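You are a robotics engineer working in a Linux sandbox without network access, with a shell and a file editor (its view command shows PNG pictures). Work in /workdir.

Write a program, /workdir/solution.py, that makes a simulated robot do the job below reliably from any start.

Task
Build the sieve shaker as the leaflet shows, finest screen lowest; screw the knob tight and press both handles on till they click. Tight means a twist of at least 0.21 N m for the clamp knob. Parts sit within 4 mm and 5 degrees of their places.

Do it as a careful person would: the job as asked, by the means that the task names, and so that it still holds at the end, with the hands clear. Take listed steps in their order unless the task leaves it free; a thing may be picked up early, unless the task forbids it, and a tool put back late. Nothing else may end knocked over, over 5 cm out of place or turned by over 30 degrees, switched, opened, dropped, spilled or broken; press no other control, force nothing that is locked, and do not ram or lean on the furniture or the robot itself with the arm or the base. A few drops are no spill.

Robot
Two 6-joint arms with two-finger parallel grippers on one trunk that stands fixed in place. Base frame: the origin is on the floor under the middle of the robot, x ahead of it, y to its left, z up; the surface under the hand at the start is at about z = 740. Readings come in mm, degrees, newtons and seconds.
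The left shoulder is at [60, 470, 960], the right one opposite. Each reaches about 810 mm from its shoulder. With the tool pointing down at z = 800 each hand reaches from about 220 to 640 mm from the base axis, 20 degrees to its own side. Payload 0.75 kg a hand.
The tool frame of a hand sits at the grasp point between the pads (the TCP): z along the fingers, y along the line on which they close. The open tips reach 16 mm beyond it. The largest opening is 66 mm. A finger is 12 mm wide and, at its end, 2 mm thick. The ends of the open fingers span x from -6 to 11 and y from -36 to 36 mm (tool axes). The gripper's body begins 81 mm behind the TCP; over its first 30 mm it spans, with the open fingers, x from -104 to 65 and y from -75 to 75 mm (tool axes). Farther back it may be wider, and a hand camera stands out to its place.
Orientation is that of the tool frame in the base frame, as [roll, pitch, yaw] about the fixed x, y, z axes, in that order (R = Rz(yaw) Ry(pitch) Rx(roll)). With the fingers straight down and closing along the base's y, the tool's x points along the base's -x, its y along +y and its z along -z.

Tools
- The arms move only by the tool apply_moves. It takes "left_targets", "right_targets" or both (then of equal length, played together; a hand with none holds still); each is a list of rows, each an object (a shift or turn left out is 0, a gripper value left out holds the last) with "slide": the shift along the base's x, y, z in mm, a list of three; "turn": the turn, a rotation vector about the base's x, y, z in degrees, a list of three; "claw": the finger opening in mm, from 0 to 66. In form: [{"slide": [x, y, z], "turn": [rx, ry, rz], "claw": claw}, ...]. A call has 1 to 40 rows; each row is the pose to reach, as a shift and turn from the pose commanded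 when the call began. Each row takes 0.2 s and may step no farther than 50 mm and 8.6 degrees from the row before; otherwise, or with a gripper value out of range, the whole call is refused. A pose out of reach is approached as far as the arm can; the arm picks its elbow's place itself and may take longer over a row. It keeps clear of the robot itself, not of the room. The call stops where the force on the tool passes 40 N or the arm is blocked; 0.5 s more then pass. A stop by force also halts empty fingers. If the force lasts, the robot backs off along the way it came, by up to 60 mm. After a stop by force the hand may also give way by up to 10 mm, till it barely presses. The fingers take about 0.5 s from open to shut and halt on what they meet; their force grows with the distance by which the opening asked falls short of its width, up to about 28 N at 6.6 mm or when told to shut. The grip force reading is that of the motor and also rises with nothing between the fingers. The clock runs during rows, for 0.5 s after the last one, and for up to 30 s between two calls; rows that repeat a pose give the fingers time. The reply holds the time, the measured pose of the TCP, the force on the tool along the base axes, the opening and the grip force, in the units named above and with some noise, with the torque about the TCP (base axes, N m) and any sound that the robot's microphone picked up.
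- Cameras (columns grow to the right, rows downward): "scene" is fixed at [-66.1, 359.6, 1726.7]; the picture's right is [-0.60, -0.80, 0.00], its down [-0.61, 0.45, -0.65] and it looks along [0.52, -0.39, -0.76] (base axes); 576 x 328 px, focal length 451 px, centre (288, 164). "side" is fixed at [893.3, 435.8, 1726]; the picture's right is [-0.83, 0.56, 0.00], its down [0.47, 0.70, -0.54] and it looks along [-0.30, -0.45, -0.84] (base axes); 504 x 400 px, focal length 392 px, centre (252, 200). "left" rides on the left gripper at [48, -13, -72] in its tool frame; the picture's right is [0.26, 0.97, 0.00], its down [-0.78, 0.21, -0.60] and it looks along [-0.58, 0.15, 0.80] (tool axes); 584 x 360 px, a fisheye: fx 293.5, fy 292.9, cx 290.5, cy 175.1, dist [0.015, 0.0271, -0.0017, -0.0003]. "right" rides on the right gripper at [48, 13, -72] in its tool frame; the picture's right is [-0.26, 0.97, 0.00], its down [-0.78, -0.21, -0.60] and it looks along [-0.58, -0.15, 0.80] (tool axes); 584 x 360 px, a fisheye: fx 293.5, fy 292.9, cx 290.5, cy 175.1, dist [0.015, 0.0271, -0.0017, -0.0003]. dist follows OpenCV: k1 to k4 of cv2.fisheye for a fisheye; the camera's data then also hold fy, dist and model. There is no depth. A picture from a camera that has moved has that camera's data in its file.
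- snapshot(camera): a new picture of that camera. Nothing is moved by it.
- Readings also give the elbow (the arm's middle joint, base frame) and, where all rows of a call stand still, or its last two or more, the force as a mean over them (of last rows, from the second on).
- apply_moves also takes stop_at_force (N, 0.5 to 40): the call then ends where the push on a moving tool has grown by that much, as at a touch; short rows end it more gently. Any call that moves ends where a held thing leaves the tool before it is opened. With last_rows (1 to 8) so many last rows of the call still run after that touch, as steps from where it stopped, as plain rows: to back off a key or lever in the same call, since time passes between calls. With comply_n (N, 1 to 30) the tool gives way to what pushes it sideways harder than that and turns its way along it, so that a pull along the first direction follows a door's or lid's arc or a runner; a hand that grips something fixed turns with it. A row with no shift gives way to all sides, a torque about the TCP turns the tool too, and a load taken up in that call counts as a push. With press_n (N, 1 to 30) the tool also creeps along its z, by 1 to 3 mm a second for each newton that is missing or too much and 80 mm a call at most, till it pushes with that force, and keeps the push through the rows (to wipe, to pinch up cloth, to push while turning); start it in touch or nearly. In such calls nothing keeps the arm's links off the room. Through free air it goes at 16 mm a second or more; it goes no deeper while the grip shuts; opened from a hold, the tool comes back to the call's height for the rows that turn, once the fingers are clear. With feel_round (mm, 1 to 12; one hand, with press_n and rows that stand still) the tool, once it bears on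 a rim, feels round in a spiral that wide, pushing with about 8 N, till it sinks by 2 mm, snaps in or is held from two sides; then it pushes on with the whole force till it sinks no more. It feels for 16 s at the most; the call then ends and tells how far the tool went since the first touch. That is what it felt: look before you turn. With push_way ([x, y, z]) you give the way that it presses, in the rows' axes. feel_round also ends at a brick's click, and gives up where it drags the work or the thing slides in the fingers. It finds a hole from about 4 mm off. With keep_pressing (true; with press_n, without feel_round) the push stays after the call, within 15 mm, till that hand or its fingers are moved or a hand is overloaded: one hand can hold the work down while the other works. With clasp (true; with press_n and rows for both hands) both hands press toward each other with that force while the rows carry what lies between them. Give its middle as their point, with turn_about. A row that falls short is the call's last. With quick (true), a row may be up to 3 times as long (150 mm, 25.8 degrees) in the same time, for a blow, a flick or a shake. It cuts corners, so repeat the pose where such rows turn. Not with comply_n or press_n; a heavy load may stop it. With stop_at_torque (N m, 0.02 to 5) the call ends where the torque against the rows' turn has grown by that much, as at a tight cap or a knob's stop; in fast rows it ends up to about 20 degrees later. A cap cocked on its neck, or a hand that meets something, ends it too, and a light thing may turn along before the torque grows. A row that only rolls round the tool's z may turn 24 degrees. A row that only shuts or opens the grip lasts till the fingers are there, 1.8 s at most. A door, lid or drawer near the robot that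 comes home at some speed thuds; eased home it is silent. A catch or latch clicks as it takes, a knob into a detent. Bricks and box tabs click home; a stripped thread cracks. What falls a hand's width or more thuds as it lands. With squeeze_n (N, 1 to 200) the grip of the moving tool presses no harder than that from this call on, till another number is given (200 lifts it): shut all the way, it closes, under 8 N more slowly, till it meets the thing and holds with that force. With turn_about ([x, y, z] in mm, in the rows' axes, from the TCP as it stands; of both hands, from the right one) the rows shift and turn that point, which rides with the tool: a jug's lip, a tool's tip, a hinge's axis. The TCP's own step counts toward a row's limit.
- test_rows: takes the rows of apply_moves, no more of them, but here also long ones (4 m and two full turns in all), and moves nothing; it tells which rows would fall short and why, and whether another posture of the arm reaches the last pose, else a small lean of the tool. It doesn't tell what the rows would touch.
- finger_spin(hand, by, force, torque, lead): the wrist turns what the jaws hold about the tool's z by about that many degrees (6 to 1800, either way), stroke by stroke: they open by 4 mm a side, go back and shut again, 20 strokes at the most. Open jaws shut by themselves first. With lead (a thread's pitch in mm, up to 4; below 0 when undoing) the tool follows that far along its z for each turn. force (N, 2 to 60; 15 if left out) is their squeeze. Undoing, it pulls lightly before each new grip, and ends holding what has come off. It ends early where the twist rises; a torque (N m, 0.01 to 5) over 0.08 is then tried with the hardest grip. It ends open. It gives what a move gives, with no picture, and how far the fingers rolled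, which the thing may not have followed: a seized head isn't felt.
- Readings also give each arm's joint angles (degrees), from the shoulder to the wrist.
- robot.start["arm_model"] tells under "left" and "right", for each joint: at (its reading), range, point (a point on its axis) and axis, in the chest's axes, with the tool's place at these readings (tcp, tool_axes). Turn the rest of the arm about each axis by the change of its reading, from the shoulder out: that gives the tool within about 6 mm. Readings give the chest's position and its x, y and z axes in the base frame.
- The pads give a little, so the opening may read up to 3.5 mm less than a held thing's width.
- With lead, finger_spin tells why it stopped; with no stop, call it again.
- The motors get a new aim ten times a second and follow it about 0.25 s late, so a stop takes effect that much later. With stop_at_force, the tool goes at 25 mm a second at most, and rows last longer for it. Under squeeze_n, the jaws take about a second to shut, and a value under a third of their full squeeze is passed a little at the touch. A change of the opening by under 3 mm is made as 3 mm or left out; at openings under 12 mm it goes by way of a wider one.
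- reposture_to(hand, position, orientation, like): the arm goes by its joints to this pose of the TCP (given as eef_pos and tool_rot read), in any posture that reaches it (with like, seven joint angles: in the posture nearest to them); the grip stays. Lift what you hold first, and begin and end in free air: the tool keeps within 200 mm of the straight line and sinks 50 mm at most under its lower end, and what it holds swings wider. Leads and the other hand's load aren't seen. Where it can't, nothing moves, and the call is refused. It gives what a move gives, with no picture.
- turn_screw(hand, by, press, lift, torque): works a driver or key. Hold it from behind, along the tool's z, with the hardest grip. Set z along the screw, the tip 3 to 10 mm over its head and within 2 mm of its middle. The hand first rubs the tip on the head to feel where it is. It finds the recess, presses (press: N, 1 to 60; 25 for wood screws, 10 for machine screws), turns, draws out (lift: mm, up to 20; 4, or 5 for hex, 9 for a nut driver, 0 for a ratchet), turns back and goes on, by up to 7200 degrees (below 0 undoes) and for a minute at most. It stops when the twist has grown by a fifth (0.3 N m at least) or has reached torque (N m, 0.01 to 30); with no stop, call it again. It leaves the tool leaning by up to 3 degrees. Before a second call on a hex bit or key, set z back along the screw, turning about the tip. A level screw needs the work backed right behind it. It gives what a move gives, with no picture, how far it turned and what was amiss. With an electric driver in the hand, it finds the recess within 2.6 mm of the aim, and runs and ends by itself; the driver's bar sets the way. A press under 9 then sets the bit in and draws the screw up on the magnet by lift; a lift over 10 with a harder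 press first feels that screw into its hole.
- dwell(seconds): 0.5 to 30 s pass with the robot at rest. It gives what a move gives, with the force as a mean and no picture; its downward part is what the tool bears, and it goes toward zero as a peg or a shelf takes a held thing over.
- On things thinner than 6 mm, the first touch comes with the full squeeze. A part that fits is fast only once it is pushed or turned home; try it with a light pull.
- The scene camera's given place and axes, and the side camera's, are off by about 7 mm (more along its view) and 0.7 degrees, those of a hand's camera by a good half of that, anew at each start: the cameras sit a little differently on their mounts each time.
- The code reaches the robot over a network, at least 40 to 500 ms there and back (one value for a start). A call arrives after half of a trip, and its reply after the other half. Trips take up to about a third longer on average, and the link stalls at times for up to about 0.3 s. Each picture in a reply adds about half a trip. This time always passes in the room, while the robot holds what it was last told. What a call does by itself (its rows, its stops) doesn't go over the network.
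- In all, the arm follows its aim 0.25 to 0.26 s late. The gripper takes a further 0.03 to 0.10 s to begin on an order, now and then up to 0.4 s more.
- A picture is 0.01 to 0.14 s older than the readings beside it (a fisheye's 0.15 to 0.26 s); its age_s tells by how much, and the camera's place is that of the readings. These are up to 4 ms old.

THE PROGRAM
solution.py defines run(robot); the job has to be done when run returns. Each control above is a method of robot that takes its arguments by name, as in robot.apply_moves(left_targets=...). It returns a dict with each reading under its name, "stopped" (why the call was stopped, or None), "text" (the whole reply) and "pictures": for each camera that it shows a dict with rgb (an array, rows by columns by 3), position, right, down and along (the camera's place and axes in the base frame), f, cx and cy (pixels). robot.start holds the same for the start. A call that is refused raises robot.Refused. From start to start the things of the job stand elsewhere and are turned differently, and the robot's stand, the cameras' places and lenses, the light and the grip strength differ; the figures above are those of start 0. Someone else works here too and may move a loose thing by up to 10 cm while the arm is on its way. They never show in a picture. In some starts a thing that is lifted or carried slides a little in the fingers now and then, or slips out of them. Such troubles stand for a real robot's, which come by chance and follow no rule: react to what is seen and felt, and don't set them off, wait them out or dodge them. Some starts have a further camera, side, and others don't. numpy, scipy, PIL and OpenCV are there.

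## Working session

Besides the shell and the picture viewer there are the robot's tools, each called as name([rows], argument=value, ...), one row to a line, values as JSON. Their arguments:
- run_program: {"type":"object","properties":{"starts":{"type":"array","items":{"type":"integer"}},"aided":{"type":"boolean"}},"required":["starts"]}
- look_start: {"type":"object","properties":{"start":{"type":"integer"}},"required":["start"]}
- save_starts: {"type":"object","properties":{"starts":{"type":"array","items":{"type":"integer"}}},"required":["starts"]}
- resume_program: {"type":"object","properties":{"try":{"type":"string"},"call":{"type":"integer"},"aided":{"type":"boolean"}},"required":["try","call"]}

Start 0 reads:
t: 0.0
left_eef_pos: [338.9, 95.2, 1003.5]
left_tool_rot: [179.3, -0.7, 179.7]
left_force: [0.0, -0.4, 0.3]
left_wrist_torque: [-0.01, -0.02, 0.0]
left_width: 66.0
left_grip_force: 0.0
left_joint angles: [53.3, 22.7, 0.0, 69.4, 0.2, 88.9, 53.0]
left_elbow: [162.0, 333.0, 1213.9]
right_eef_pos: [425.7, -280.9, 980.1]
right_tool_rot: [-179.5, -0.8, -179.8]
right_force: [1.0, 0.0, 0.0]
right_wrist_torque: [0.01, 0.0, 0.02]
right_width: 66.0
right_grip_force: 0.0
right_joint angles: [27.4, 12.1, 0.0, 89.7, -0.1, 79.1, 27.1]
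right_elbow: [167.0, -414.0, 1240.8]
chest position: [-0.0, -0.2, 960.0]
chest axes: [[1.0, -0.0002, 0.0], [0.0002, 1.0, 0.0], [0.0, 0.0, 1.0]]
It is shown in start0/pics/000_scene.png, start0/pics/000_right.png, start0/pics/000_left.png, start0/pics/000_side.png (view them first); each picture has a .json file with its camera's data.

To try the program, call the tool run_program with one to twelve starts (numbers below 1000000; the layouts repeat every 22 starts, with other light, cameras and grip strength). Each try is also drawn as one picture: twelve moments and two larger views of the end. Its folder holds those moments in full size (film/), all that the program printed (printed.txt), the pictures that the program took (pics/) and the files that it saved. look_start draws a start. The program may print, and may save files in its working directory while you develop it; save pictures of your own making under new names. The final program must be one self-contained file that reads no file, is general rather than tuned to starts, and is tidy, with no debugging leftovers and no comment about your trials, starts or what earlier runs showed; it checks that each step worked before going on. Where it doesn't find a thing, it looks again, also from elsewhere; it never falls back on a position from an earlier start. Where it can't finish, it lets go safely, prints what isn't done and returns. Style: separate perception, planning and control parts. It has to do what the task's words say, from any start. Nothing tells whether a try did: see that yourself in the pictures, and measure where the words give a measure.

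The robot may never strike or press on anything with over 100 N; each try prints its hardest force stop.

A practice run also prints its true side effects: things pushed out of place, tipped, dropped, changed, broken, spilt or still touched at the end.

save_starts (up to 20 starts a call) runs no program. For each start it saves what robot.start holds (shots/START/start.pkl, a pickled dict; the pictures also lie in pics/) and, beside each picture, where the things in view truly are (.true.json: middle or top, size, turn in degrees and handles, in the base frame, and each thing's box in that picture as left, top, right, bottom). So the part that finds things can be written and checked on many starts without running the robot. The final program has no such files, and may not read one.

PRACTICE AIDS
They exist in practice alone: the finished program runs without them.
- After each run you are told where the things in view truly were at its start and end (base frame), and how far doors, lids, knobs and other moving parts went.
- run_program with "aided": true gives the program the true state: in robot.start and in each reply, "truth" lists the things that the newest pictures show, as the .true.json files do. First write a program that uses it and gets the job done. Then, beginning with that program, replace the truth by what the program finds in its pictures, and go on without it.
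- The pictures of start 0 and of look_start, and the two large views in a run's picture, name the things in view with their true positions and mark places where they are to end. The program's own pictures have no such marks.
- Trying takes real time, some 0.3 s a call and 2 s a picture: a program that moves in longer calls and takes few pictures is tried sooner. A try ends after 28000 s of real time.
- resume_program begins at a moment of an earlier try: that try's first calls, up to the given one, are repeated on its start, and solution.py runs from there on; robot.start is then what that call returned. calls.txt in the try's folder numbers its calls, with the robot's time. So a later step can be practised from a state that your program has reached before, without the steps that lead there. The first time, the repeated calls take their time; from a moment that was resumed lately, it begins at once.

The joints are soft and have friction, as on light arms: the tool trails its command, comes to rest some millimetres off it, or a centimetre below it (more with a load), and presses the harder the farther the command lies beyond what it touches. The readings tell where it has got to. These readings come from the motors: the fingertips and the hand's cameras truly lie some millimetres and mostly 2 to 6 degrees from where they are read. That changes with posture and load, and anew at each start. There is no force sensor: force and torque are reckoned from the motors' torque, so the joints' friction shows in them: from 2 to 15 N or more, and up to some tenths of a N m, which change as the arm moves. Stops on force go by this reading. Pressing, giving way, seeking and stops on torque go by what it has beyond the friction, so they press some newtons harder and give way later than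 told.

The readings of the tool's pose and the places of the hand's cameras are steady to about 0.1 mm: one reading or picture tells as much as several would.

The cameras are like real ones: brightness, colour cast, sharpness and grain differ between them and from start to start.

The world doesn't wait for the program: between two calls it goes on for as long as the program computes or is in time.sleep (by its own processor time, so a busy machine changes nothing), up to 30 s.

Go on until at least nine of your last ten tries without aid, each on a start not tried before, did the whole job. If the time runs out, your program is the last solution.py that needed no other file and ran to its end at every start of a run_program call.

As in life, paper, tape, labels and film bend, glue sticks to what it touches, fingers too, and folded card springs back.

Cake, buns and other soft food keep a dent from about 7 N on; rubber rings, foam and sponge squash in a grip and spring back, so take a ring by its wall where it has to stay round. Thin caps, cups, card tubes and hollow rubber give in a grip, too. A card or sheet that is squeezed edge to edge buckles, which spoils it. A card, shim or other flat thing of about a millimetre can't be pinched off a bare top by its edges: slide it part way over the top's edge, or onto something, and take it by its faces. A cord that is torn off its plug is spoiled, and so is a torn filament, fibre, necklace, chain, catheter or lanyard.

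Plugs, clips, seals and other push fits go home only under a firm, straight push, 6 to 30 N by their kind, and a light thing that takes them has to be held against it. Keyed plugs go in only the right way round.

```bash
cd /workdir; ls -laR . | head -50; nproc; free -g; python3 -V; pip list 2>/dev/null | head -80
```

```text
.:
total 16
drwxr-xr-x  4 agent agent 4096 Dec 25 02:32 .
drwxr-xr-x 22 root  root  4096 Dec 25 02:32 ..
drwxr-xr-x  2 agent agent 4096 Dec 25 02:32 pics
drwxr-xr-x  3 agent agent 4096 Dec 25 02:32 start0

./pics:
total 8
drwxr-xr-x 2 agent agent 4096 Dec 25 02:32 .
drwxr-xr-x 4 agent agent 4096 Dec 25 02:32 ..

./start0:
total 12
drwxr-xr-x 3 agent agent 4096 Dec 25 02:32 .
drwxr-xr-x 4 agent agent 4096 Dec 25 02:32 ..
drwxr-xr-x 2 agent agent 4096 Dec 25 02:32 pics

./start0/pics:
total 1324
drwxr-xr-x 2 agent agent   4096 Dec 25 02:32 .
drwxr-xr-x 3 agent agent   4096 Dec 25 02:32 ..
-rw-r--r-- 1 agent agent    270 Jan  1  1970 000_left.json
-rw-r--r-- 1 agent agent 298426 Jan  1  1970 000_left.png
-rw-r--r-- 1 agent agent    273 Jan  1  1970 000_right.json
-rw-r--r-- 1 agent agent 293165 Jan  1  1970 000_right.png
-rw-r--r-- 1 agent agent    197 Jan  1  1970 000_scene.json
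-rw-r--r-- 1 agent agent 345705 Jan  1  1970 000_scene.png
-rw-r--r-- 1 agent agent    196 Jan  1  1970 000_side.json
-rw-r--r-- 1 agent agent 385887 Jan  1  1970 000_side.png
2
               total        used        free      shared  buff/cache   available
Mem:               3           0           3           0           0           3
Swap:              0           0           0
Python 3.13.15
```

View /workdir/start0/pics/000_scene.png

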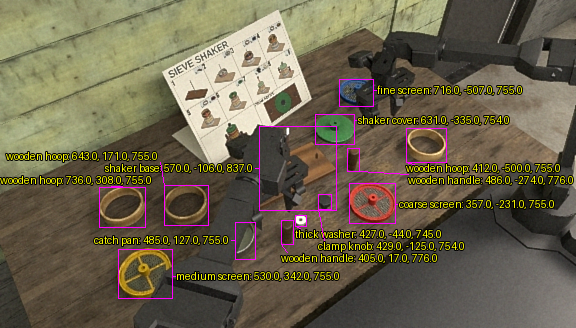

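View /workdir/start0/pics/000_side.png

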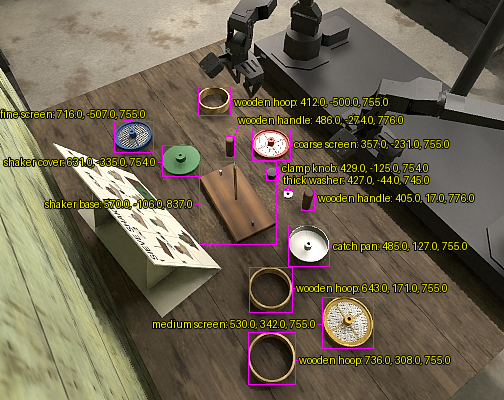

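View /workdir/start0/pics/000_left.png

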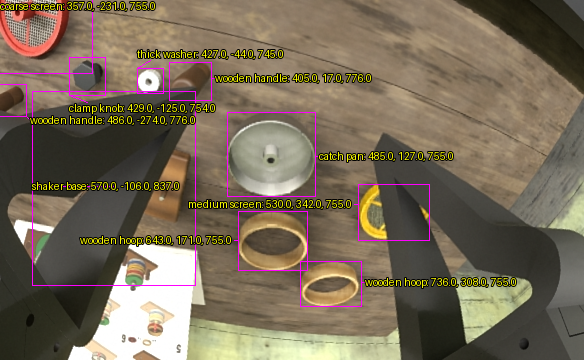

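View /workdir/start0/pics/000_right.png

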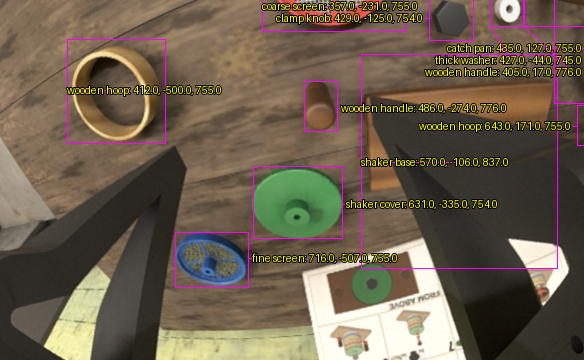

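save_starts(starts=[0,1,2,3,4,5,6,7,8,9,10,11,12,13,14,15,16,17,18,19])

```text
shots/0: start.pkl, pics/000_scene.true.json, pics/000_right.true.json, pics/000_left.true.json, pics/000_side.true.json
shots/1: start.pkl, pics/000_scene.true.json, pics/000_right.true.json, pics/000_left.true.json, pics/000_side.true.json
shots/2: start.pkl, pics/000_scene.true.json, pics/000_right.true.json, pics/000_left.true.json, pics/000_side.true.json
shots/3: start.pkl, pics/000_scene.true.json, pics/000_right.true.json, pics/000_left.true.json, pics/000_side.true.json
shots/4: start.pkl, pics/000_scene.true.json, pics/000_right.true.json, pics/000_left.true.json, pics/000_side.true.json
shots/5: start.pkl, pics/000_scene.true.json, pics/000_right.true.json, pics/000_left.true.json, pics/000_side.true.json
shots/6: start.pkl, pics/000_scene.true.json, pics/000_right.true.json, pics/000_left.true.json, pics/000_side.true.json
shots/7: start.pkl, pics/000_scene.true.json, pics/000_right.true.json, pics/000_left.true.json, pics/000_side.true.json
shots/8: start.pkl, pics/000_scene.true.json, pics/000_right.true.json, pics/000_left.true.json, pics/000_side.true.json
shots/9: start.pkl, pics/000_scene.true.json, pics/000_right.true.json, pics/000_left.true.json, pics/000_side.true.json
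shots/10: start.pkl, pics/000_scene.true.json, pics/000_right.true.json, pics/000_left.true.json, pics/000_side.true.json
shots/11: start.pkl, pics/000_scene.true.json, pics/000_right.true.json, pics/000_left.true.json, pics/000_side.true.json
shots/12: start.pkl, pics/000_scene.true.json, pics/000_right.true.json, pics/000_left.true.json, pics/000_side.true.json
shots/13: start.pkl, pics/000_scene.true.json, pics/000_right.true.json, pics/000_left.true.json, pics/000_side.true.json
shots/14: start.pkl, pics/000_scene.true.json, pics/000_right.true.json, pics/000_left.true.json, pics/000_side.true.json
shots/15: start.pkl, pics/000_scene.true.json, pics/000_right.true.json, pics/000_left.true.json, pics/000_side.true.json
shots/16: start.pkl, pics/000_scene.true.json, pics/000_right.true.json, pics/000_left.true.json, pics/000_side.true.json
shots/17: start.pkl, pics/000_scene.true.json, pics/000_right.true.json, pics/000_left.true.json, pics/000_side.true.json
shots/18: start.pkl, pics/000_scene.true.json, pics/000_right.true.json, pics/000_left.true.json, pics/000_side.true.json
shots/19: start.pkl, pics/000_scene.true.json, pics/000_right.true.json, pics/000_left.true.json, pics/000_side.true.json
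```

save_starts(starts=[20,21,22,23,24,25,26,27,28,29,30,31,32,33,34,35,36,37,38,39])

```text
shots/20: start.pkl, pics/000_scene.true.json, pics/000_right.true.json, pics/000_left.true.json, pics/000_side.true.json
shots/21: start.pkl, pics/000_scene.true.json, pics/000_right.true.json, pics/000_left.true.json, pics/000_side.true.json
shots/22: start.pkl, pics/000_scene.true.json, pics/000_right.true.json, pics/000_left.true.json, pics/000_side.true.json
shots/23: start.pkl, pics/000_scene.true.json, pics/000_right.true.json, pics/000_left.true.json, pics/000_side.true.json
shots/24: start.pkl, pics/000_scene.true.json, pics/000_right.true.json, pics/000_left.true.json, pics/000_side.true.json
shots/25: start.pkl, pics/000_scene.true.json, pics/000_right.true.json, pics/000_left.true.json, pics/000_side.true.json
shots/26: start.pkl, pics/000_scene.true.json, pics/000_right.true.json, pics/000_left.true.json, pics/000_side.true.json
shots/27: start.pkl, pics/000_scene.true.json, pics/000_right.true.json, pics/000_left.true.json, pics/000_side.true.json
shots/28: start.pkl, pics/000_scene.true.json, pics/000_right.true.json, pics/000_left.true.json, pics/000_side.true.json
shots/29: start.pkl, pics/000_scene.true.json, pics/000_right.true.json, pics/000_left.true.json, pics/000_side.true.json
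shots/30: start.pkl, pics/000_scene.true.json, pics/000_right.true.json, pics/000_left.true.json, pics/000_side.true.json
shots/31: start.pkl, pics/000_scene.true.json, pics/000_right.true.json, pics/000_left.true.json, pics/000_side.true.json
shots/32: start.pkl, pics/000_scene.true.json, pics/000_right.true.json, pics/000_left.true.json, pics/000_side.true.json
shots/33: start.pkl, pics/000_scene.true.json, pics/000_right.true.json, pics/000_left.true.json, pics/000_side.true.json
shots/34: start.pkl, pics/000_scene.true.json, pics/000_right.true.json, pics/000_left.true.json, pics/000_side.true.json
shots/35: start.pkl, pics/000_scene.true.json, pics/000_right.true.json, pics/000_left.true.json, pics/000_side.true.json
shots/36: start.pkl, pics/000_scene.true.json, pics/000_right.true.json, pics/000_left.true.json, pics/000_side.true.json
shots/37: start.pkl, pics/000_scene.true.json, pics/000_right.true.json, pics/000_left.true.json, pics/000_side.true.json
shots/38: start.pkl, pics/000_scene.true.json, pics/000_right.true.json, pics/000_left.true.json, pics/000_side.true.json
shots/39: start.pkl, pics/000_scene.true.json, pics/000_right.true.json, pics/000_left.true.json, pics/000_side.true.json
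```

```bash
cd /workdir; ls shots/0 shots/0/pics; cat shots/0/pics/000_scene.true.json; echo; python3 -c "
import pickle
s=pickle.load(open('shots/0/start.pkl','rb'))
for k,v in s.items():
    if k=='pictures':
        for c,p in v.items(): print(c,{a:(b if a!='rgb' else b.shape) for a,b in p.items()})
    else: print(k,':',v)
"
```

```text
shots/0:
pics
start.pkl

shots/0/pics:
000_left.json
000_left.png
000_left.true.json
000_right.json
000_right.png
000_right.true.json
000_scene.json
000_scene.png
000_scene.true.json
000_side.json
000_side.png
000_side.true.json
{"time_s": 0.0, "things": [{"name": "shaker base", "centre": [570.0, -106.0, 837.0], "size": [250.0, 125.0, 195.0], "yaw": -95.0, "tilt": 0, "foot_top_z": [740.0, 935.0], "box": [259, 126, 336, 210]}, {"name": "catch pan", "centre": [485.0, 127.0, 755.0], "size": [110.0, 110.0, 30.0], "yaw": -57.0, "tilt": 0, "foot_top_z": [740.0, 770.0], "box": [235, 222, 255, 259]}, {"name": "fine screen", "centre": [716.0, -507.0, 755.0], "size": [121.0, 121.0, 31.0], "yaw": -94.0, "tilt": 0, "foot_top_z": [740.0, 771.0], "box": [339, 79, 373, 106]}, {"name": "wooden hoop", "centre": [736.0, 308.0, 755.0], "size": [110.0, 110.0, 30.0], "yaw": -90.0, "tilt": 0, "foot_top_z": [740.0, 770.0], "box": [99, 187, 145, 227]}, {"name": "medium screen", "centre": [530.0, 342.0, 755.0], "size": [121.0, 121.0, 31.0], "yaw": -95.0, "tilt": 0, "foot_top_z": [740.0, 771.0], "box": [118, 249, 172, 298]}, {"name": "wooden hoop", "centre": [412.0, -500.0, 755.0], "size": [110.0, 110.0, 30.0], "yaw": -95.0, "tilt": 0, "foot_top_z": [740.0, 770.0], "box": [406, 128, 446, 162]}, {"name": "coarse screen", "centre": [357.0, -231.0, 755.0], "size": [121.0, 121.0, 31.0], "yaw": -98.0, "tilt": 0, "foot_top_z": [740.0, 771.0], "box": [349, 183, 395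, 223]}, {"name": "wooden hoop", "centre": [643.0, 171.0, 755.0], "size": [110.0, 110.0, 30.0], "yaw": -102.0, "tilt": 0, "foot_top_z": [740.0, 770.0], "box": [164, 185, 208, 225]}, {"name": "shaker cover", "centre": [631.0, -335.0, 754.0], "size": [121.0, 121.0, 29.0], "yaw": -93.0, "tilt": 0, "foot_top_z": [740.0, 769.0], "box": [315, 114, 354, 144]}, {"name": "thick washer", "centre": [427.0, -44.0, 745.0], "size": [28.0, 27.0, 10.0], "yaw": -98.0, "tilt": 0, "foot_top_z": [740.0, 750.0], "box": [295, 215, 306, 226]}, {"name": "clamp knob", "centre": [429.0, -125.0, 754.0], "size": [33.0, 38.0, 29.0], "yaw": -78.0, "tilt": 0, "foot_top_z": [740.0, 769.0], "box": [318, 194, 331, 209]}, {"name": "wooden handle", "centre": [405.0, 17.0, 776.0], "size": [29.0, 29.0, 72.0], "yaw": -69.0, "tilt": 0, "foot_top_z": [740.0, 812.0], "box": [281, 220, 293, 244]}, {"name": "wooden handle", "centre": [486.0, -274.0, 776.0], "size": [29.0, 29.0, 72.0], "yaw": -79.0, "tilt": 0, "foot_top_z": [740.0, 812.0], "box": [347, 148, 359, 171]}]}
stopped : None
text : t: 0.0
left_eef_pos: [338.9, 95.2, 1003.5]
left_tool_rot: [179.3, -0.7, 179.7]
left_force: [0.0, -0.4, 0.3]
left_wrist_torque: [-0.01, -0.02, 0.0]
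left_width: 66.0
left_grip_force: 0.0
left_joint angles: [53.3, 22.7, 0.0, 69.4, 0.2, 88.9, 53.0]
left_elbow: [162.0, 333.0, 1213.9]
right_eef_pos: [425.7, -280.9, 980.1]
right_tool_rot: [-179.5, -0.8, -179.8]
right_force: [1.0, 0.0, 0.0]
right_wrist_torque: [0.01, 0.0, 0.02]
right_width: 66.0
right_grip_force: 0.0
right_joint angles: [27.4, 12.1, 0.0, 89.7, -0.1, 79.1, 27.1]
right_elbow: [167.0, -414.0, 1240.8]
chest position: [-0.0, -0.2, 960.0]
chest axes: [[1.0, -0.0002, 0.0], [0.0002, 1.0, 0.0], [0.0, 0.0, 1.0]]
t : 0.0
left_eef_pos : [338.9, 95.2, 1003.5]
left_tool_rot : [179.3, -0.7, 179.7]
left_force : [0.0, -0.4, 0.3]
left_wrist_torque : [-0.01, -0.02, 0.0]
left_width : 66.0
left_grip_force : 0.0
left_joint angles : [53.3, 22.7, 0.0, 69.4, 0.2, 88.9, 53.0]
left_elbow : [162.0, 333.0, 1213.9]
right_eef_pos : [425.7, -280.9, 980.1]
right_tool_rot : [-179.5, -0.8, -179.8]
right_force : [1.0, 0.0, 0.0]
right_wrist_torque : [0.01, 0.0, 0.02]
right_width : 66.0
right_grip_force : 0.0
right_joint angles : [27.4, 12.1, 0.0, 89.7, -0.1, 79.1, 27.1]
right_elbow : [167.0, -414.0, 1240.8]
chest position : [-0.0, -0.2, 960.0]
chest axes : [[1.0, -0.0002, 0.0], [0.0002, 1.0, 0.0], [0.0, 0.0, 1.0]]
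scene {'position': array([ -66.1,  359.6, 1726.7]), 'right': array([-0.5966, -0.8025,  0.    ]), 'down': array([-0.6074,  0.4516, -0.6535]), 'along': array([ 0.5245, -0.3899, -0.7569]), 'f': 450.6, 'cx': 288.0, 'cy': 164.0, 'age_s': 0.056, 'rgb': (328, 576, 3)}
right {'position': array([ 377.5, -267.9, 1053.1]), 'right': array([ 0.2527,  0.9675, -0.0095]), 'down': array([ 0.7842, -0.1991,  0.5877]), 'along': array([ 0.5667, -0.156 , -0.809 ]), 'f': 293.5, 'cx': 290.5, 'cy': 175.1, 'fy': 292.9, 'dist': array([ 0.015 ,  0.0271, -0.0017, -0.0003]), 'model': 'fisheye', 'age_s': 0.184, 'rgb': (360, 584, 3)}
left {'position': array([ 290.3,   81.6, 1076.5]), 'right': array([-0.2513,  0.9677,  0.016 ]), 'down': array([0.7831, 0.1936, 0.5909]), 'along': array([ 0.5687,  0.1611, -0.8066]), 'f': 293.5, 'cx': 290.5, 'cy': 175.1, 'fy': 292.9, 'dist': array([ 0.015 ,  0.0271, -0.0017, -0.0003]), 'model': 'fisheye', 'age_s': 0.219, 'rgb': (360, 584, 3)}
side {'position': array([ 893.3,  435.8, 1726. ]), 'right': array([-0.8317,  0.5553,  0.    ]), 'down': array([ 0.4665,  0.6987, -0.5424]), 'along': array([-0.3012, -0.4511, -0.8401]), 'f': 392.0, 'cx': 252.0, 'cy': 200.0, 'age_s': 0.091, 'rgb': (400, 504, 3)}
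arm_model : {'left': {'at': [53.29, 22.65, 0.0, 69.4, 0.16, 88.92, 52.97], 'range': [[-175.0, 175.0], [-104.0, 70.0], [0.0, 0.0], [2.0, 178.0], [-175.0, 175.0], [-105.0, 126.0], [-175.0, 175.0]], 'point': [[60.0, 470.0, -48.0], [60.0, 470.0, 0.0], [60.0, 470.0, 0.0], [161.9, 333.3, 253.9], [281.4, 173.1, 246.8], [341.1, 93.0, 243.2], [339.8, 94.2, 138.5]], 'axis': [[0.0, 0.0, -1.0], [0.8017, 0.5978, 0.0], [0.0, 0.0, 0.0], [0.8017, 0.5978, 0.0], [-0.5974, 0.8012, 0.0357], [0.8016, 0.5979, -0.0027], [0.0123, -0.0119, 0.9999]], 'slides': [False, False, False, False, False, False, False], 'tcp': [338.8, 95.4, 43.5], 'tool_axes': [[-0.9999, 0.0047, 0.0115], [0.0048, 0.9999, 0.0118], [-0.0115, 0.0119, -0.9999]]}, 'right': {'at': [27.37, 12.1, 0.0, 89.68, -0.05, 79.14, 27.13], 'range': [[-175.0, 175.0], [-104.0, 70.0], [0.0, 0.0], [2.0, 178.0], [-175.0, 175.0], [-105.0, 126.0], [-175.0, 175.0]], 'point': [[60.0, -470.0, -48.1], [60.0, -470.0, 0.0], [60.0, -470.0, 0.0], [167.6, -414.3, 280.8], [341.4, -324.3, 240.0], [428.4, -279.3, 219.6], [426.9, -280.1, 114.8]], 'axis': [[0.0, 0.0, 1.0], [-0.4598, 0.888, 0.0], [0.0, 0.0, 0.0], [-0.4598, 0.888, 0.0], [0.8693, 0.4501, -0.2042], [-0.4599, 0.888, -0.0009], [-0.0139, -0.0082, -0.9999]], 'slides': [False, False, False, False, False, False, False], 'tcp': [425.7, -280.9, 19.9], 'tool_axes': [[-0.9999, -0.0035, 0.0131], [-0.0036, 1.0, -0.0081], [-0.0131, -0.0082, -0.9999]]}}
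```

```bash
cd /workdir; mkdir -p dev v; cat > dev/common.py <<'E'
import pickle, json, numpy as np, cv2, os
def load(s):
    return pickle.load(open(f'/workdir/shots/{s}/start.pkl','rb'))
def truth(s,cam='scene'):
    return json.load(open(f'/workdir/shots/{s}/pics/000_{cam}.true.json'))['things']
def alltruth(s):
    out={}
    for c in ['scene','side','left','right']:
        f=f'/workdir/shots/{s}/pics/000_{c}.true.json'
        if os.path.exists(f):
            for t in json.load(open(f))['things']:
                out[(t['name'],tuple(t['centre']))]=t
    return list(out.values())
def save(name,rgb,scale=1):
    if scale!=1: rgb=cv2.resize(rgb,None,fx=scale,fy=scale,interpolation=cv2.INTER_CUBIC)
    cv2.imwrite(f'/workdir/v/{name}.png',rgb[...,::-1] if rgb.ndim==3 else rgb)
def grid(ims,n):
    h=max(i.shape[0] for i in ims); w=max(i.shape[1] for i in ims)
    ims=[np.pad(i,((0,h-i.shape[0]),(0,w-i.shape[1]),(0,0))) for i in ims]
    while len(ims)%n: ims.append(np.zeros_like(ims[0]))
    return np.vstack([np.hstack(ims[i:i+n]) for i in range(0,len(ims),n)])
E
cd dev; python3 -c "
from common import *
s=load(0)
save('a',s['pictures']['scene']['rgb'],3)
save('b',s['pictures']['scene']['rgb'][0:170,150:320],7)
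for i in range(40):
    s=load(i); T=alltruth(i)
    b=[t for t in T if t['name']=='shaker base'][0]
    print(i,list(s['pictures']),len(T),b['centre'],b['size'],b['yaw'],b['foot_top_z'],s['left_eef_pos'],s['right_eef_pos'],s['chest position'], s['pictures']['scene']['position'],s['pictures']['scene']['f'],s['pictures']['scene']['rgb'].shape)
"
```

```text
0 ['scene', 'right', 'left', 'side'] 13 [570.0, -106.0, 837.0] [250.0, 125.0, 195.0] -95.0 [740.0, 935.0] [338.9, 95.2, 1003.5] [425.7, -280.9, 980.1] [-0.0, -0.2, 960.0] [ -66.1  359.6 1726.7] 450.6 (328, 576, 3)
1 ['scene', 'right', 'left', 'side'] 13 [594.0, -84.0, 837.0] [250.0, 125.0, 195.0] -76.0 [740.0, 935.0] [271.3, 99.2, 1077.0] [359.1, -212.8, 1054.0] [0.1, -0.0, 960.1] [ -190.  -1170.3  2089.2] 450.6 (328, 576, 3)
2 ['scene', 'right', 'left', 'side'] 13 [589.0, -117.0, 837.0] [250.0, 125.0, 195.0] -81.0 [740.0, 935.0] [275.4, 88.7, 1082.1] [400.5, -256.4, 1045.4] [-0.0, 0.1, 959.9] [ 224.5 -905.6 1435.9] 375.8 (328, 576, 3)
3 ['scene', 'right', 'left', 'side'] 13 [566.0, -122.0, 837.0] [250.0, 125.0, 195.0] -89.0 [740.0, 935.0] [350.3, 35.2, 993.5] [348.3, -231.0, 1062.0] [0.0, -0.0, 960.1] [ -149.9 -1281.   2076.2] 450.6 (328, 576, 3)
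4 ['scene', 'right', 'left', 'side'] 13 [580.0, -77.0, 837.0] [250.0, 125.0, 195.0] -81.0 [740.0, 935.0] [338.8, 97.7, 1045.9] [430.3, -283.3, 1017.9] [-0.1, -0.2, 960.0] [  182.  -1242.1  1657.7] 450.6 (328, 576, 3)
5 ['scene', 'right', 'left', 'side'] 13 [585.0, -114.0, 837.0] [250.0, 125.0, 195.0] -92.0 [740.0, 935.0] [333.9, 113.0, 982.3] [441.4, -300.1, 988.0] [-0.1, 0.1, 960.1] [  142.5 -1107.1  1782.6] 450.6 (328, 576, 3)
6 ['scene', 'right', 'left', 'side'] 13 [579.0, -96.0, 837.0] [250.0, 125.0, 195.0] -86.0 [740.0, 935.0] [278.1, 75.4, 1072.7] [316.3, -156.5, 1024.9] [0.0, -0.2, 960.1] [ 254.2  658.  1483.9] 336.0 (328, 576, 3)
7 ['scene', 'right', 'left', 'side'] 13 [615.0, -94.0, 837.0] [250.0, 125.0, 195.0] -80.0 [740.0, 935.0] [284.3, 48.3, 1064.3] [345.7, -234.1, 1007.2] [-0.1, 0.1, 960.0] [ 216.7  647.9 1598.1] 355.9 (328, 576, 3)
8 ['scene', 'right', 'left', 'side'] 13 [607.0, -112.0, 837.0] [250.0, 125.0, 195.0] -86.0 [740.0, 935.0] [286.2, 33.3, 1048.2] [396.6, -319.0, 987.6] [0.0, -0.1, 959.8] [ 229.4 1012.3 1682.9] 450.6 (328, 576, 3)
9 ['scene', 'right', 'left', 'side'] 13 [567.0, -94.0, 837.0] [250.0, 125.0, 195.0] -86.0 [740.0, 935.0] [282.8, 56.7, 1069.5] [358.0, -214.9, 1060.1] [-0.2, -0.0, 960.1] [  178.5 -1221.6  1558.7] 450.6 (328, 576, 3)
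10 ['scene', 'right', 'left', 'side'] 13 [582.0, -106.0, 837.0] [250.0, 125.0, 195.0] -84.0 [740.0, 935.0] [348.8, 49.6, 1026.8] [358.5, -212.9, 984.8] [-0.1, -0.1, 960.0] [ -173.5 -1015.9  2270.5] 450.6 (328, 576, 3)
11 ['scene', 'right', 'left', 'side'] 13 [592.0, -126.0, 837.0] [250.0, 125.0, 195.0] -86.0 [740.0, 935.0] [348.6, 49.9, 1001.8] [365.9, -201.1, 1014.1] [0.0, 0.2, 960.0] [ 724.5 -717.2 1695.9] 283.8 (328, 576, 3)
12 ['scene', 'right', 'left', 'side'] 13 [579.0, -83.0, 837.0] [250.0, 125.0, 195.0] -90.0 [740.0, 935.0] [333.3, 114.4, 1009.3] [343.0, -238.3, 1046.9] [-0.0, 0.0, 960.0] [  106.3 -1192.   1549.9] 450.6 (328, 576, 3)
13 ['scene', 'right', 'left', 'side'] 13 [605.0, -116.0, 837.0] [250.0, 125.0, 195.0] -82.0 [740.0, 935.0] [282.8, 56.6, 1042.6] [444.7, -340.8, 996.2] [-0.1, -0.1, 959.9] [ 327.3  544.2 1642.8] 353.1 (328, 576, 3)
14 ['scene', 'right', 'left', 'side'] 13 [573.0, -81.0, 837.0] [250.0, 125.0, 195.0] -88.0 [740.0, 935.0] [284.8, 45.6, 1043.4] [364.5, -201.8, 1005.2] [-0.1, -0.0, 960.0] [ 353.1 -956.1 1469.4] 344.5 (328, 576, 3)
15 ['scene', 'right', 'left', 'side'] 13 [611.0, -109.0, 837.0] [250.0, 125.0, 195.0] -108.0 [740.0, 935.0] [343.1, 80.4, 1021.9] [401.5, -292.1, 1039.3] [-0.1, -0.1, 960.0] [ 265.4 -911.8 1512.7] 344.0 (328, 576, 3)
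16 ['scene', 'right', 'left', 'side'] 13 [625.0, -98.0, 837.0] [250.0, 125.0, 195.0] -90.0 [740.0, 935.0] [332.8, 117.1, 1050.8] [373.1, -186.1, 980.1] [0.1, -0.1, 959.9] [ 246.9 -841.7 1573.7] 342.5 (328, 576, 3)
17 ['scene', 'right', 'left', 'side'] 13 [592.0, -124.0, 837.0] [250.0, 125.0, 195.0] -93.0 [740.0, 935.0] [340.8, 90.8, 990.4] [462.3, -347.5, 987.6] [0.0, -0.0, 960.1] [ 284.8  710.1 1450.5] 351.7 (328, 576, 3)
18 ['scene', 'right', 'left', 'side'] 13 [582.0, -97.0, 837.0] [250.0, 125.0, 195.0] -97.0 [740.0, 935.0] [282.8, 57.3, 1052.2] [372.0, -187.8, 988.6] [0.1, 0.0, 959.9] [ -95.6 -714.7 1990.2] 450.6 (328, 576, 3)
19 ['scene', 'right', 'left', 'side'] 14 [589.0, -73.0, 837.0] [250.0, 125.0, 195.0] -94.0 [740.0, 935.0] [332.2, 119.6, 1034.6] [435.1, -312.9, 990.4] [-0.1, -0.2, 959.8] [ 300.   715.  1490.8] 370.0 (328, 576, 3)
20 ['scene', 'right', 'left', 'side'] 13 [612.0, -117.0, 837.0] [250.0, 125.0, 195.0] -103.0 [740.0, 935.0] [339.7, 94.4, 1046.2] [361.5, -275.0, 1021.6] [-0.1, -0.0, 959.9] [ 716.6  549.1 1633.2] 305.8 (328, 576, 3)
21 ['scene', 'right', 'left', 'side'] 13 [619.0, -96.0, 837.0] [250.0, 125.0, 195.0] -103.0 [740.0, 935.0] [283.5, 53.2, 1049.5] [381.6, -277.0, 1011.1] [0.1, -0.0, 960.0] [  19.5  952.8 2224.2] 450.6 (328, 576, 3)
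22 ['scene', 'right', 'left', 'side'] 13 [570.0, -106.0, 837.0] [250.0, 125.0, 195.0] -95.0 [740.0, 935.0] [332.3, 115.3, 979.7] [335.7, -249.0, 1073.5] [-0.1, 0.0, 960.1] [  395.5 -1003.3  1429. ] 367.9 (328, 576, 3)
23 ['scene', 'right', 'left', 'side'] 13 [594.0, -84.0, 837.0] [250.0, 125.0, 195.0] -76.0 [740.0, 935.0] [282.1, 61.3, 1055.9] [304.7, -178.6, 1073.2] [-0.0, -0.1, 960.1] [ 263.6 -652.1 1689.3] 287.9 (328, 576, 3)
24 ['scene', 'right', 'left', 'side'] 13 [589.0, -117.0, 837.0] [250.0, 125.0, 195.0] -81.0 [740.0, 935.0] [278.7, 78.0, 1081.8] [338.6, -244.6, 1081.7] [0.1, 0.1, 959.9] [ 236.9 -772.8 1605.1] 341.7 (328, 576, 3)
25 ['scene', 'right', 'left', 'side'] 13 [566.0, -122.0, 837.0] [250.0, 125.0, 195.0] -89.0 [740.0, 935.0] [344.2, 75.1, 1016.1] [429.6, -320.4, 1057.9] [0.0, 0.0, 960.0] [   86.1 -1227.   1600.2] 450.6 (328, 576, 3)
26 ['scene', 'right', 'left', 'side'] 13 [580.0, -77.0, 837.0] [250.0, 125.0, 195.0] -81.0 [740.0, 935.0] [333.4, 113.4, 1006.5] [406.3, -314.0, 1000.3] [0.1, 0.1, 960.0] [-979.2 1181.3 2153.4] 450.6 (328, 576, 3)
27 ['scene', 'right', 'left', 'side'] 13 [585.0, -114.0, 837.0] [250.0, 125.0, 195.0] -92.0 [740.0, 935.0] [286.1, 35.2, 1059.2] [357.8, -214.4, 1048.1] [0.0, 0.0, 960.1] [ 229.   595.8 1619.1] 340.2 (328, 576, 3)
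28 ['scene', 'right', 'left', 'side'] 13 [579.0, -96.0, 837.0] [250.0, 125.0, 195.0] -86.0 [740.0, 935.0] [278.5, 74.0, 1049.9] [320.9, -146.8, 1051.9] [0.0, -0.1, 960.0] [ 263.8  566.2 1592.4] 329.3 (328, 576, 3)
29 ['scene', 'right', 'left', 'side'] 13 [615.0, -94.0, 837.0] [250.0, 125.0, 195.0] -80.0 [740.0, 935.0] [340.1, 92.2, 981.8] [417.2, -272.8, 1039.1] [-0.0, -0.0, 960.1] [ 809.  -751.2 1615.6] 300.7 (328, 576, 3)
30 ['scene', 'right', 'left', 'side'] 13 [607.0, -113.0, 837.0] [250.0, 125.0, 195.0] -86.0 [740.0, 935.0] [284.2, 48.1, 1041.8] [340.7, -241.7, 1058.1] [0.1, -0.1, 960.0] [ 109.5 -917.9 1425.3] 405.9 (328, 576, 3)
31 ['scene', 'right', 'left', 'side'] 13 [567.0, -94.0, 837.0] [250.0, 125.0, 195.0] -86.0 [740.0, 935.0] [344.3, 73.9, 1014.8] [398.3, -296.0, 1012.8] [0.1, 0.1, 960.0] [ 212.1  712.1 1430.1] 367.9 (328, 576, 3)
32 ['scene', 'right', 'left', 'side'] 13 [582.0, -106.0, 837.0] [250.0, 125.0, 195.0] -84.0 [740.0, 935.0] [334.8, 110.0, 1029.6] [357.6, -215.5, 1028.4] [0.0, -0.0, 960.1] [ 327.9  732.5 1446.8] 345.4 (328, 576, 3)
33 ['scene', 'right', 'left', 'side'] 13 [592.0, -126.0, 837.0] [250.0, 125.0, 195.0] -86.0 [740.0, 935.0] [278.3, 76.3, 1047.3] [364.1, -263.1, 1076.5] [0.1, 0.0, 960.2] [ 269.4  494.2 1739.4] 333.2 (328, 576, 3)
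34 ['scene', 'right', 'left', 'side'] 13 [579.0, -83.0, 837.0] [250.0, 125.0, 195.0] -90.0 [740.0, 935.0] [344.1, 74.4, 1027.2] [367.2, -198.0, 1020.1] [0.0, 0.1, 959.9] [  -21.2 -1272.5  2068.7] 450.6 (328, 576, 3)
35 ['scene', 'right', 'left', 'side'] 13 [605.0, -116.0, 837.0] [250.0, 125.0, 195.0] -82.0 [740.0, 935.0] [347.9, 56.1, 1020.7] [344.7, -236.2, 1061.5] [0.0, 0.0, 960.0] [ 244.6 -881.1 1439.7] 325.0 (328, 576, 3)
36 ['scene', 'right', 'left', 'side'] 13 [573.0, -81.0, 837.0] [250.0, 125.0, 195.0] -88.0 [740.0, 935.0] [344.9, 72.7, 980.4] [359.7, -210.6, 1020.1] [0.1, -0.1, 960.0] [ 144.1 -939.3 1400. ] 381.1 (328, 576, 3)
37 ['scene', 'right', 'left', 'side'] 13 [611.0, -109.0, 837.0] [250.0, 125.0, 195.0] -108.0 [740.0, 935.0] [285.0, 44.9, 1046.4] [354.3, -221.6, 1068.3] [-0.1, -0.0, 960.2] [ 136.3 -704.1 1677.3] 339.6 (328, 576, 3)
38 ['scene', 'right', 'left', 'side'] 13 [625.0, -98.0, 837.0] [250.0, 125.0, 195.0] -90.0 [740.0, 935.0] [284.3, 47.0, 1077.2] [346.9, -233.0, 1064.3] [-0.1, 0.0, 960.0] [ 269.3 -874.5 1541.2] 343.5 (328, 576, 3)
39 ['scene', 'right', 'left', 'side'] 13 [592.0, -124.0, 837.0] [250.0, 125.0, 195.0] -93.0 [740.0, 935.0] [273.1, 96.0, 1073.6] [351.1, -270.4, 1067.2] [-0.1, 0.0, 960.1] [ 289.3  722.5 1432.9] 344.0 (328, 576, 3)
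```

View /workdir/v/a.png

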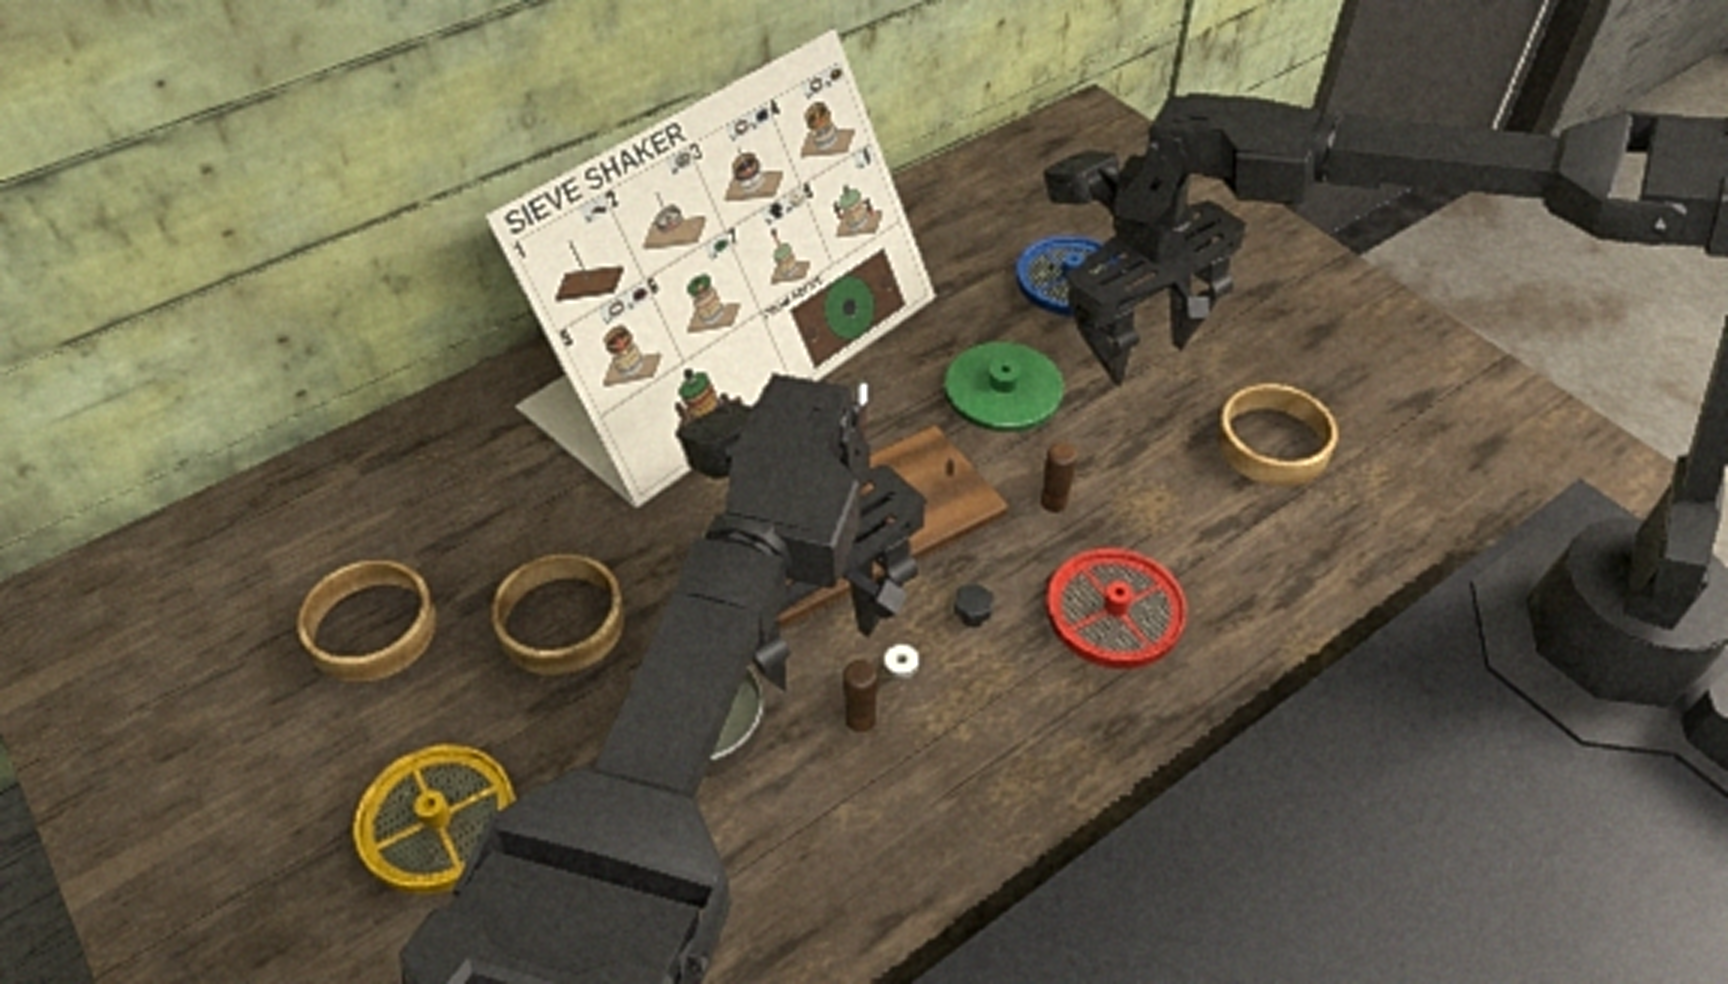

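View /workdir/v/b.png

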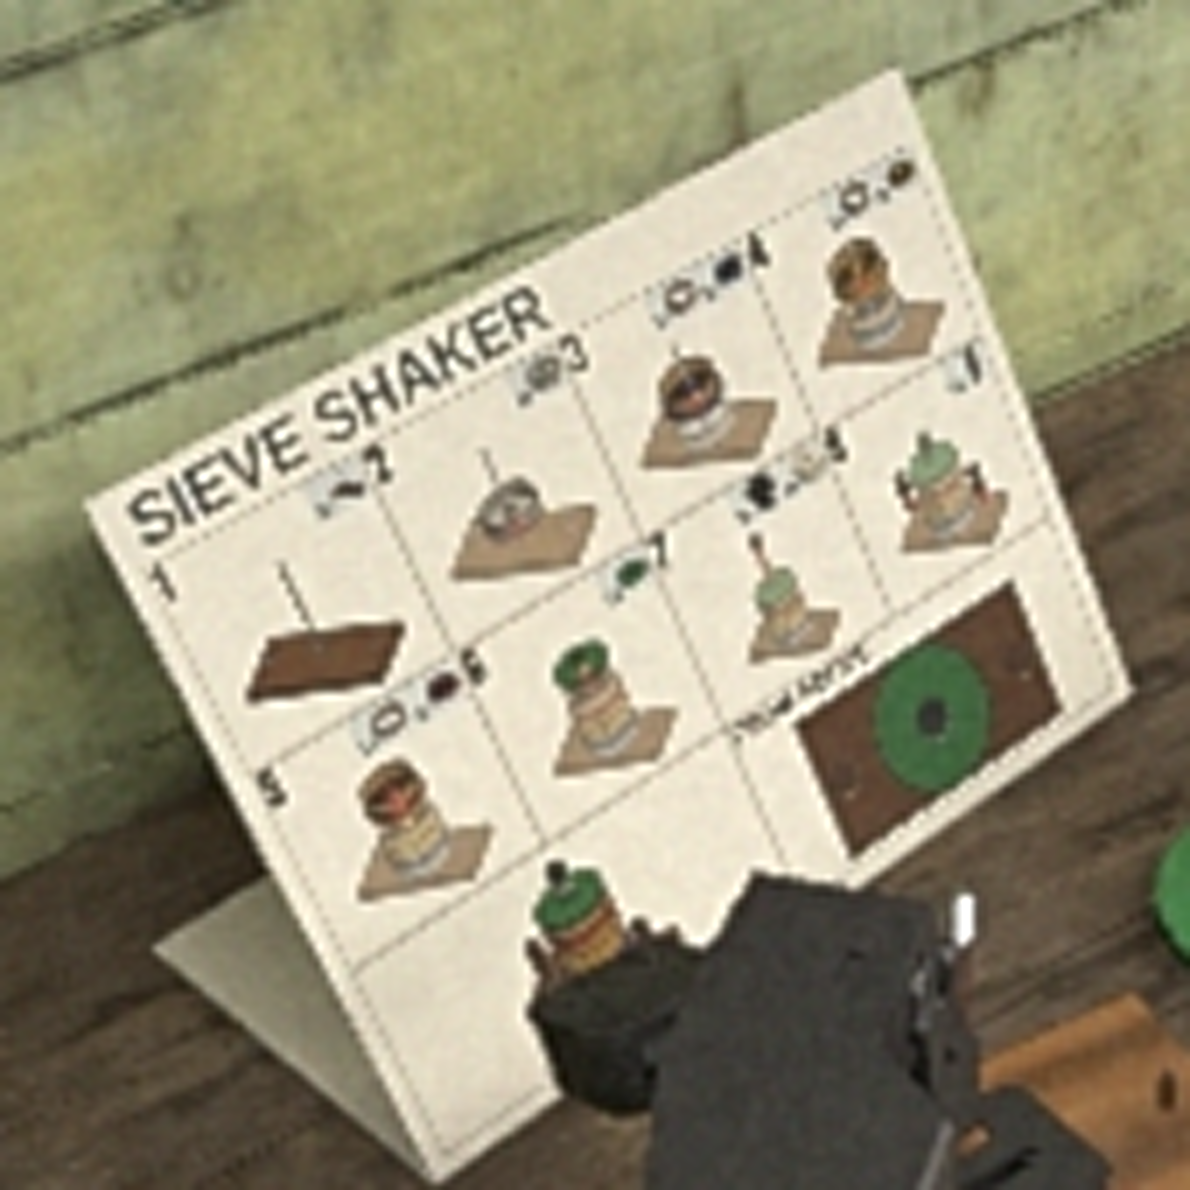

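```bash
cd /workdir/dev; python3 -c "
from common import *
save('a',grid([load(i)['pictures']['scene']['rgb'] for i in range(1,13)],3))
save('b',grid([load(i)['pictures']['scene']['rgb'] for i in range(13,25)],3))
save('c',grid([load(i)['pictures']['side']['rgb'] for i in range(1,13)],4))
for i in range(22):
    T=alltruth(i)
    print(i,'; '.join('%s %d,%d'%(t['name'].replace('wooden ','').replace(' screen','').replace('shaker ','').replace('thick ','').replace('clamp ','').replace('catch ',''),t['centre'][0],t['centre'][1])+(' TILT%d'%t['tilt'] if t['tilt'] else '') for t in T))
from collections import Counter
print(Counter((t['name'],tuple(t['size']),tuple(t['foot_top_z'])) for i in range(40) for t in alltruth(i)))
"
```

```text
0 base 570,-106; pan 485,127; fine 716,-507; hoop 736,308; medium 530,342; hoop 412,-500; coarse 357,-231; hoop 643,171; cover 631,-335; washer 427,-44; knob 429,-125; handle 405,17; handle 486,-274
1 base 594,-84; pan 408,140; fine 600,-494; hoop 727,319; medium 539,329; hoop 400,-503; coarse 414,-326; hoop 602,137; cover 643,-345; washer 415,-71; knob 415,-138; handle 418,-11; handle 460,-222
2 base 589,-117; pan 440,96; fine 618,-517; hoop 650,304; medium 414,263; hoop 445,-472; coarse 468,-332; hoop 590,116; cover 648,-343; washer 469,-28; knob 457,-139; handle 393,-110; handle 403,-191
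3 base 566,-122; pan 365,88; fine 629,-540; hoop 726,278; medium 362,252; hoop 454,-507; coarse 427,-354; hoop 635,103; cover 639,-343; washer 469,-105; knob 455,-159; handle 490,87; handle 531,-295
4 base 580,-77; pan 498,136; fine 744,-512; hoop 636,297; medium 424,310; hoop 431,-490; coarse 406,-324; hoop 646,161; cover 638,-312; washer 458,-85; knob 463,-147; handle 457,-14; handle 539,-296
5 base 585,-114; pan 400,141; fine 605,-514; hoop 643,271; medium 493,332; hoop 377,-486; coarse 448,-328; hoop 633,101; cover 635,-341; washer 414,-104; knob 474,-164; handle 435,-18; handle 393,-165
6 base 579,-96; pan 389,128; fine 636,-478; hoop 684,315; medium 477,308; hoop 426,-487; coarse 470,-320; hoop 639,139; cover 647,-321; washer 445,-70; knob 461,-167; handle 521,102; handle 388,-103
7 base 615,-94; pan 408,106; fine 656,-516; hoop 666,288; medium 454,320; hoop 418,-503; coarse 411,-348; hoop 634,128; cover 636,-325; washer 452,-85; knob 485,-188; handle 397,-28; handle 382,-159
8 base 607,-112; pan 412,136; fine 669,-512; hoop 709,283; medium 437,312; hoop 487,-500; coarse 385,-322; hoop 609,115; cover 641,-333; washer 494,-178; knob 412,-131; handle 418,30; handle 390,-190
9 base 567,-94; pan 407,110; fine 583,-515; hoop 663,335; medium 422,274; hoop 422,-506; coarse 439,-309; hoop 636,114; cover 721,-332; washer 429,-72; knob 426,-129; handle 424,-11; handle 425,-190
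10 base 582,-106; pan 460,109; fine 603,-529; hoop 682,317; medium 435,279; hoop 450,-511; coarse 467,-336; hoop 616,122; cover 650,-345; washer 409,-118; knob 467,-113; handle 410,-50; handle 404,-200
11 base 592,-126; pan 424,125; fine 641,-510; hoop 672,320; medium 472,322; hoop 449,-509; coarse 429,-343; hoop 638,156; cover 640,-337; washer 409,-96; knob 473,-146; handle 402,-3; handle 398,-146
12 base 579,-83; pan 459,141; fine 641,-479; hoop 644,270; medium 474,332; hoop 492,-530; coarse 481,-321; hoop 675,121; cover 636,-294; washer 459,-52; knob 420,-128; handle 387,-65; handle 475,-186
13 base 605,-116; pan 452,114; fine 622,-496; hoop 650,326; medium 490,264; hoop 403,-509; coarse 462,-336; hoop 675,140; cover 628,-350; washer 475,-61; knob 430,-137; handle 398,-29; handle 448,-214
14 base 573,-81; pan 400,117; fine 688,-527; hoop 640,293; medium 399,295; hoop 463,-518; coarse 485,-337; hoop 614,130; cover 643,-332; washer 448,-84; knob 431,-136; handle 419,-7; handle 450,-190
15 base 611,-109; pan 444,105; fine 712,-512; hoop 681,315; medium 436,298; hoop 477,-528; coarse 419,-355; hoop 602,114; cover 646,-348; washer 452,-55; knob 477,-157; handle 387,-102; handle 403,-186
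16 base 625,-98; pan 400,140; fine 653,-512; hoop 669,325; medium 425,316; hoop 456,-496; coarse 437,-320; hoop 633,168; cover 643,-334; washer 465,-103; knob 525,-117; handle 411,-71; handle 474,-188
17 base 592,-124; pan 461,116; fine 656,-501; hoop 683,295; medium 460,315; hoop 480,-468; coarse 473,-328; hoop 641,115; cover 707,-335; washer 488,-71; knob 427,-148; handle 391,-45; handle 492,-193
18 base 582,-97; pan 496,128; fine 777,-477; hoop 728,276; medium 566,349; hoop 437,-520; coarse 494,-326; hoop 651,127; cover 647,-332; washer 425,-44; knob 456,-120; handle 459,30; handle 458,-190
19 base 589,-73; pan 482,143; fine 623,-509; hoop 628,330; medium 482,287; hoop 429,-496; coarse 494,-308; hoop 650,160; cover 638,-303; washer 420,-104; knob 482,-138; handle 482,0; handle 461,-205; leaflet 839,-192
20 base 612,-117; pan 457,121; fine 670,-494; hoop 715,312; medium 385,295; hoop 452,-513; coarse 444,-348; hoop 629,142; cover 640,-335; washer 414,-50; knob 470,-131; handle 463,25; handle 473,-213
21 base 619,-96; pan 459,103; fine 611,-493; hoop 667,291; medium 495,280; hoop 412,-490; coarse 400,-320; hoop 689,115; cover 653,-320; washer 430,-49; knob 492,-189; handle 378,-73; handle 435,-188
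Counter({('wooden hoop', (110.0, 110.0, 30.0), (740.0, 770.0)): 120, ('wooden handle', (29.0, 29.0, 72.0), (740.0, 812.0)): 80, ('shaker base', (250.0, 125.0, 195.0), (740.0, 935.0)): 40, ('catch pan', (110.0, 110.0, 30.0), (740.0, 770.0)): 40, ('fine screen', (121.0, 121.0, 31.0), (740.0, 771.0)): 40, ('medium screen', (121.0, 121.0, 31.0), (740.0, 771.0)): 40, ('coarse screen', (121.0, 121.0, 31.0), (740.0, 771.0)): 40, ('shaker cover', (121.0, 121.0, 29.0), (740.0, 769.0)): 40, ('thick washer', (28.0, 27.0, 10.0), (740.0, 750.0)): 40, ('clamp knob', (33.0, 38.0, 29.0), (740.0, 769.0)): 40, ('shaker leaflet', (420.0, 193.0, 265.0), (740.0, 1005.0)): 1})
```

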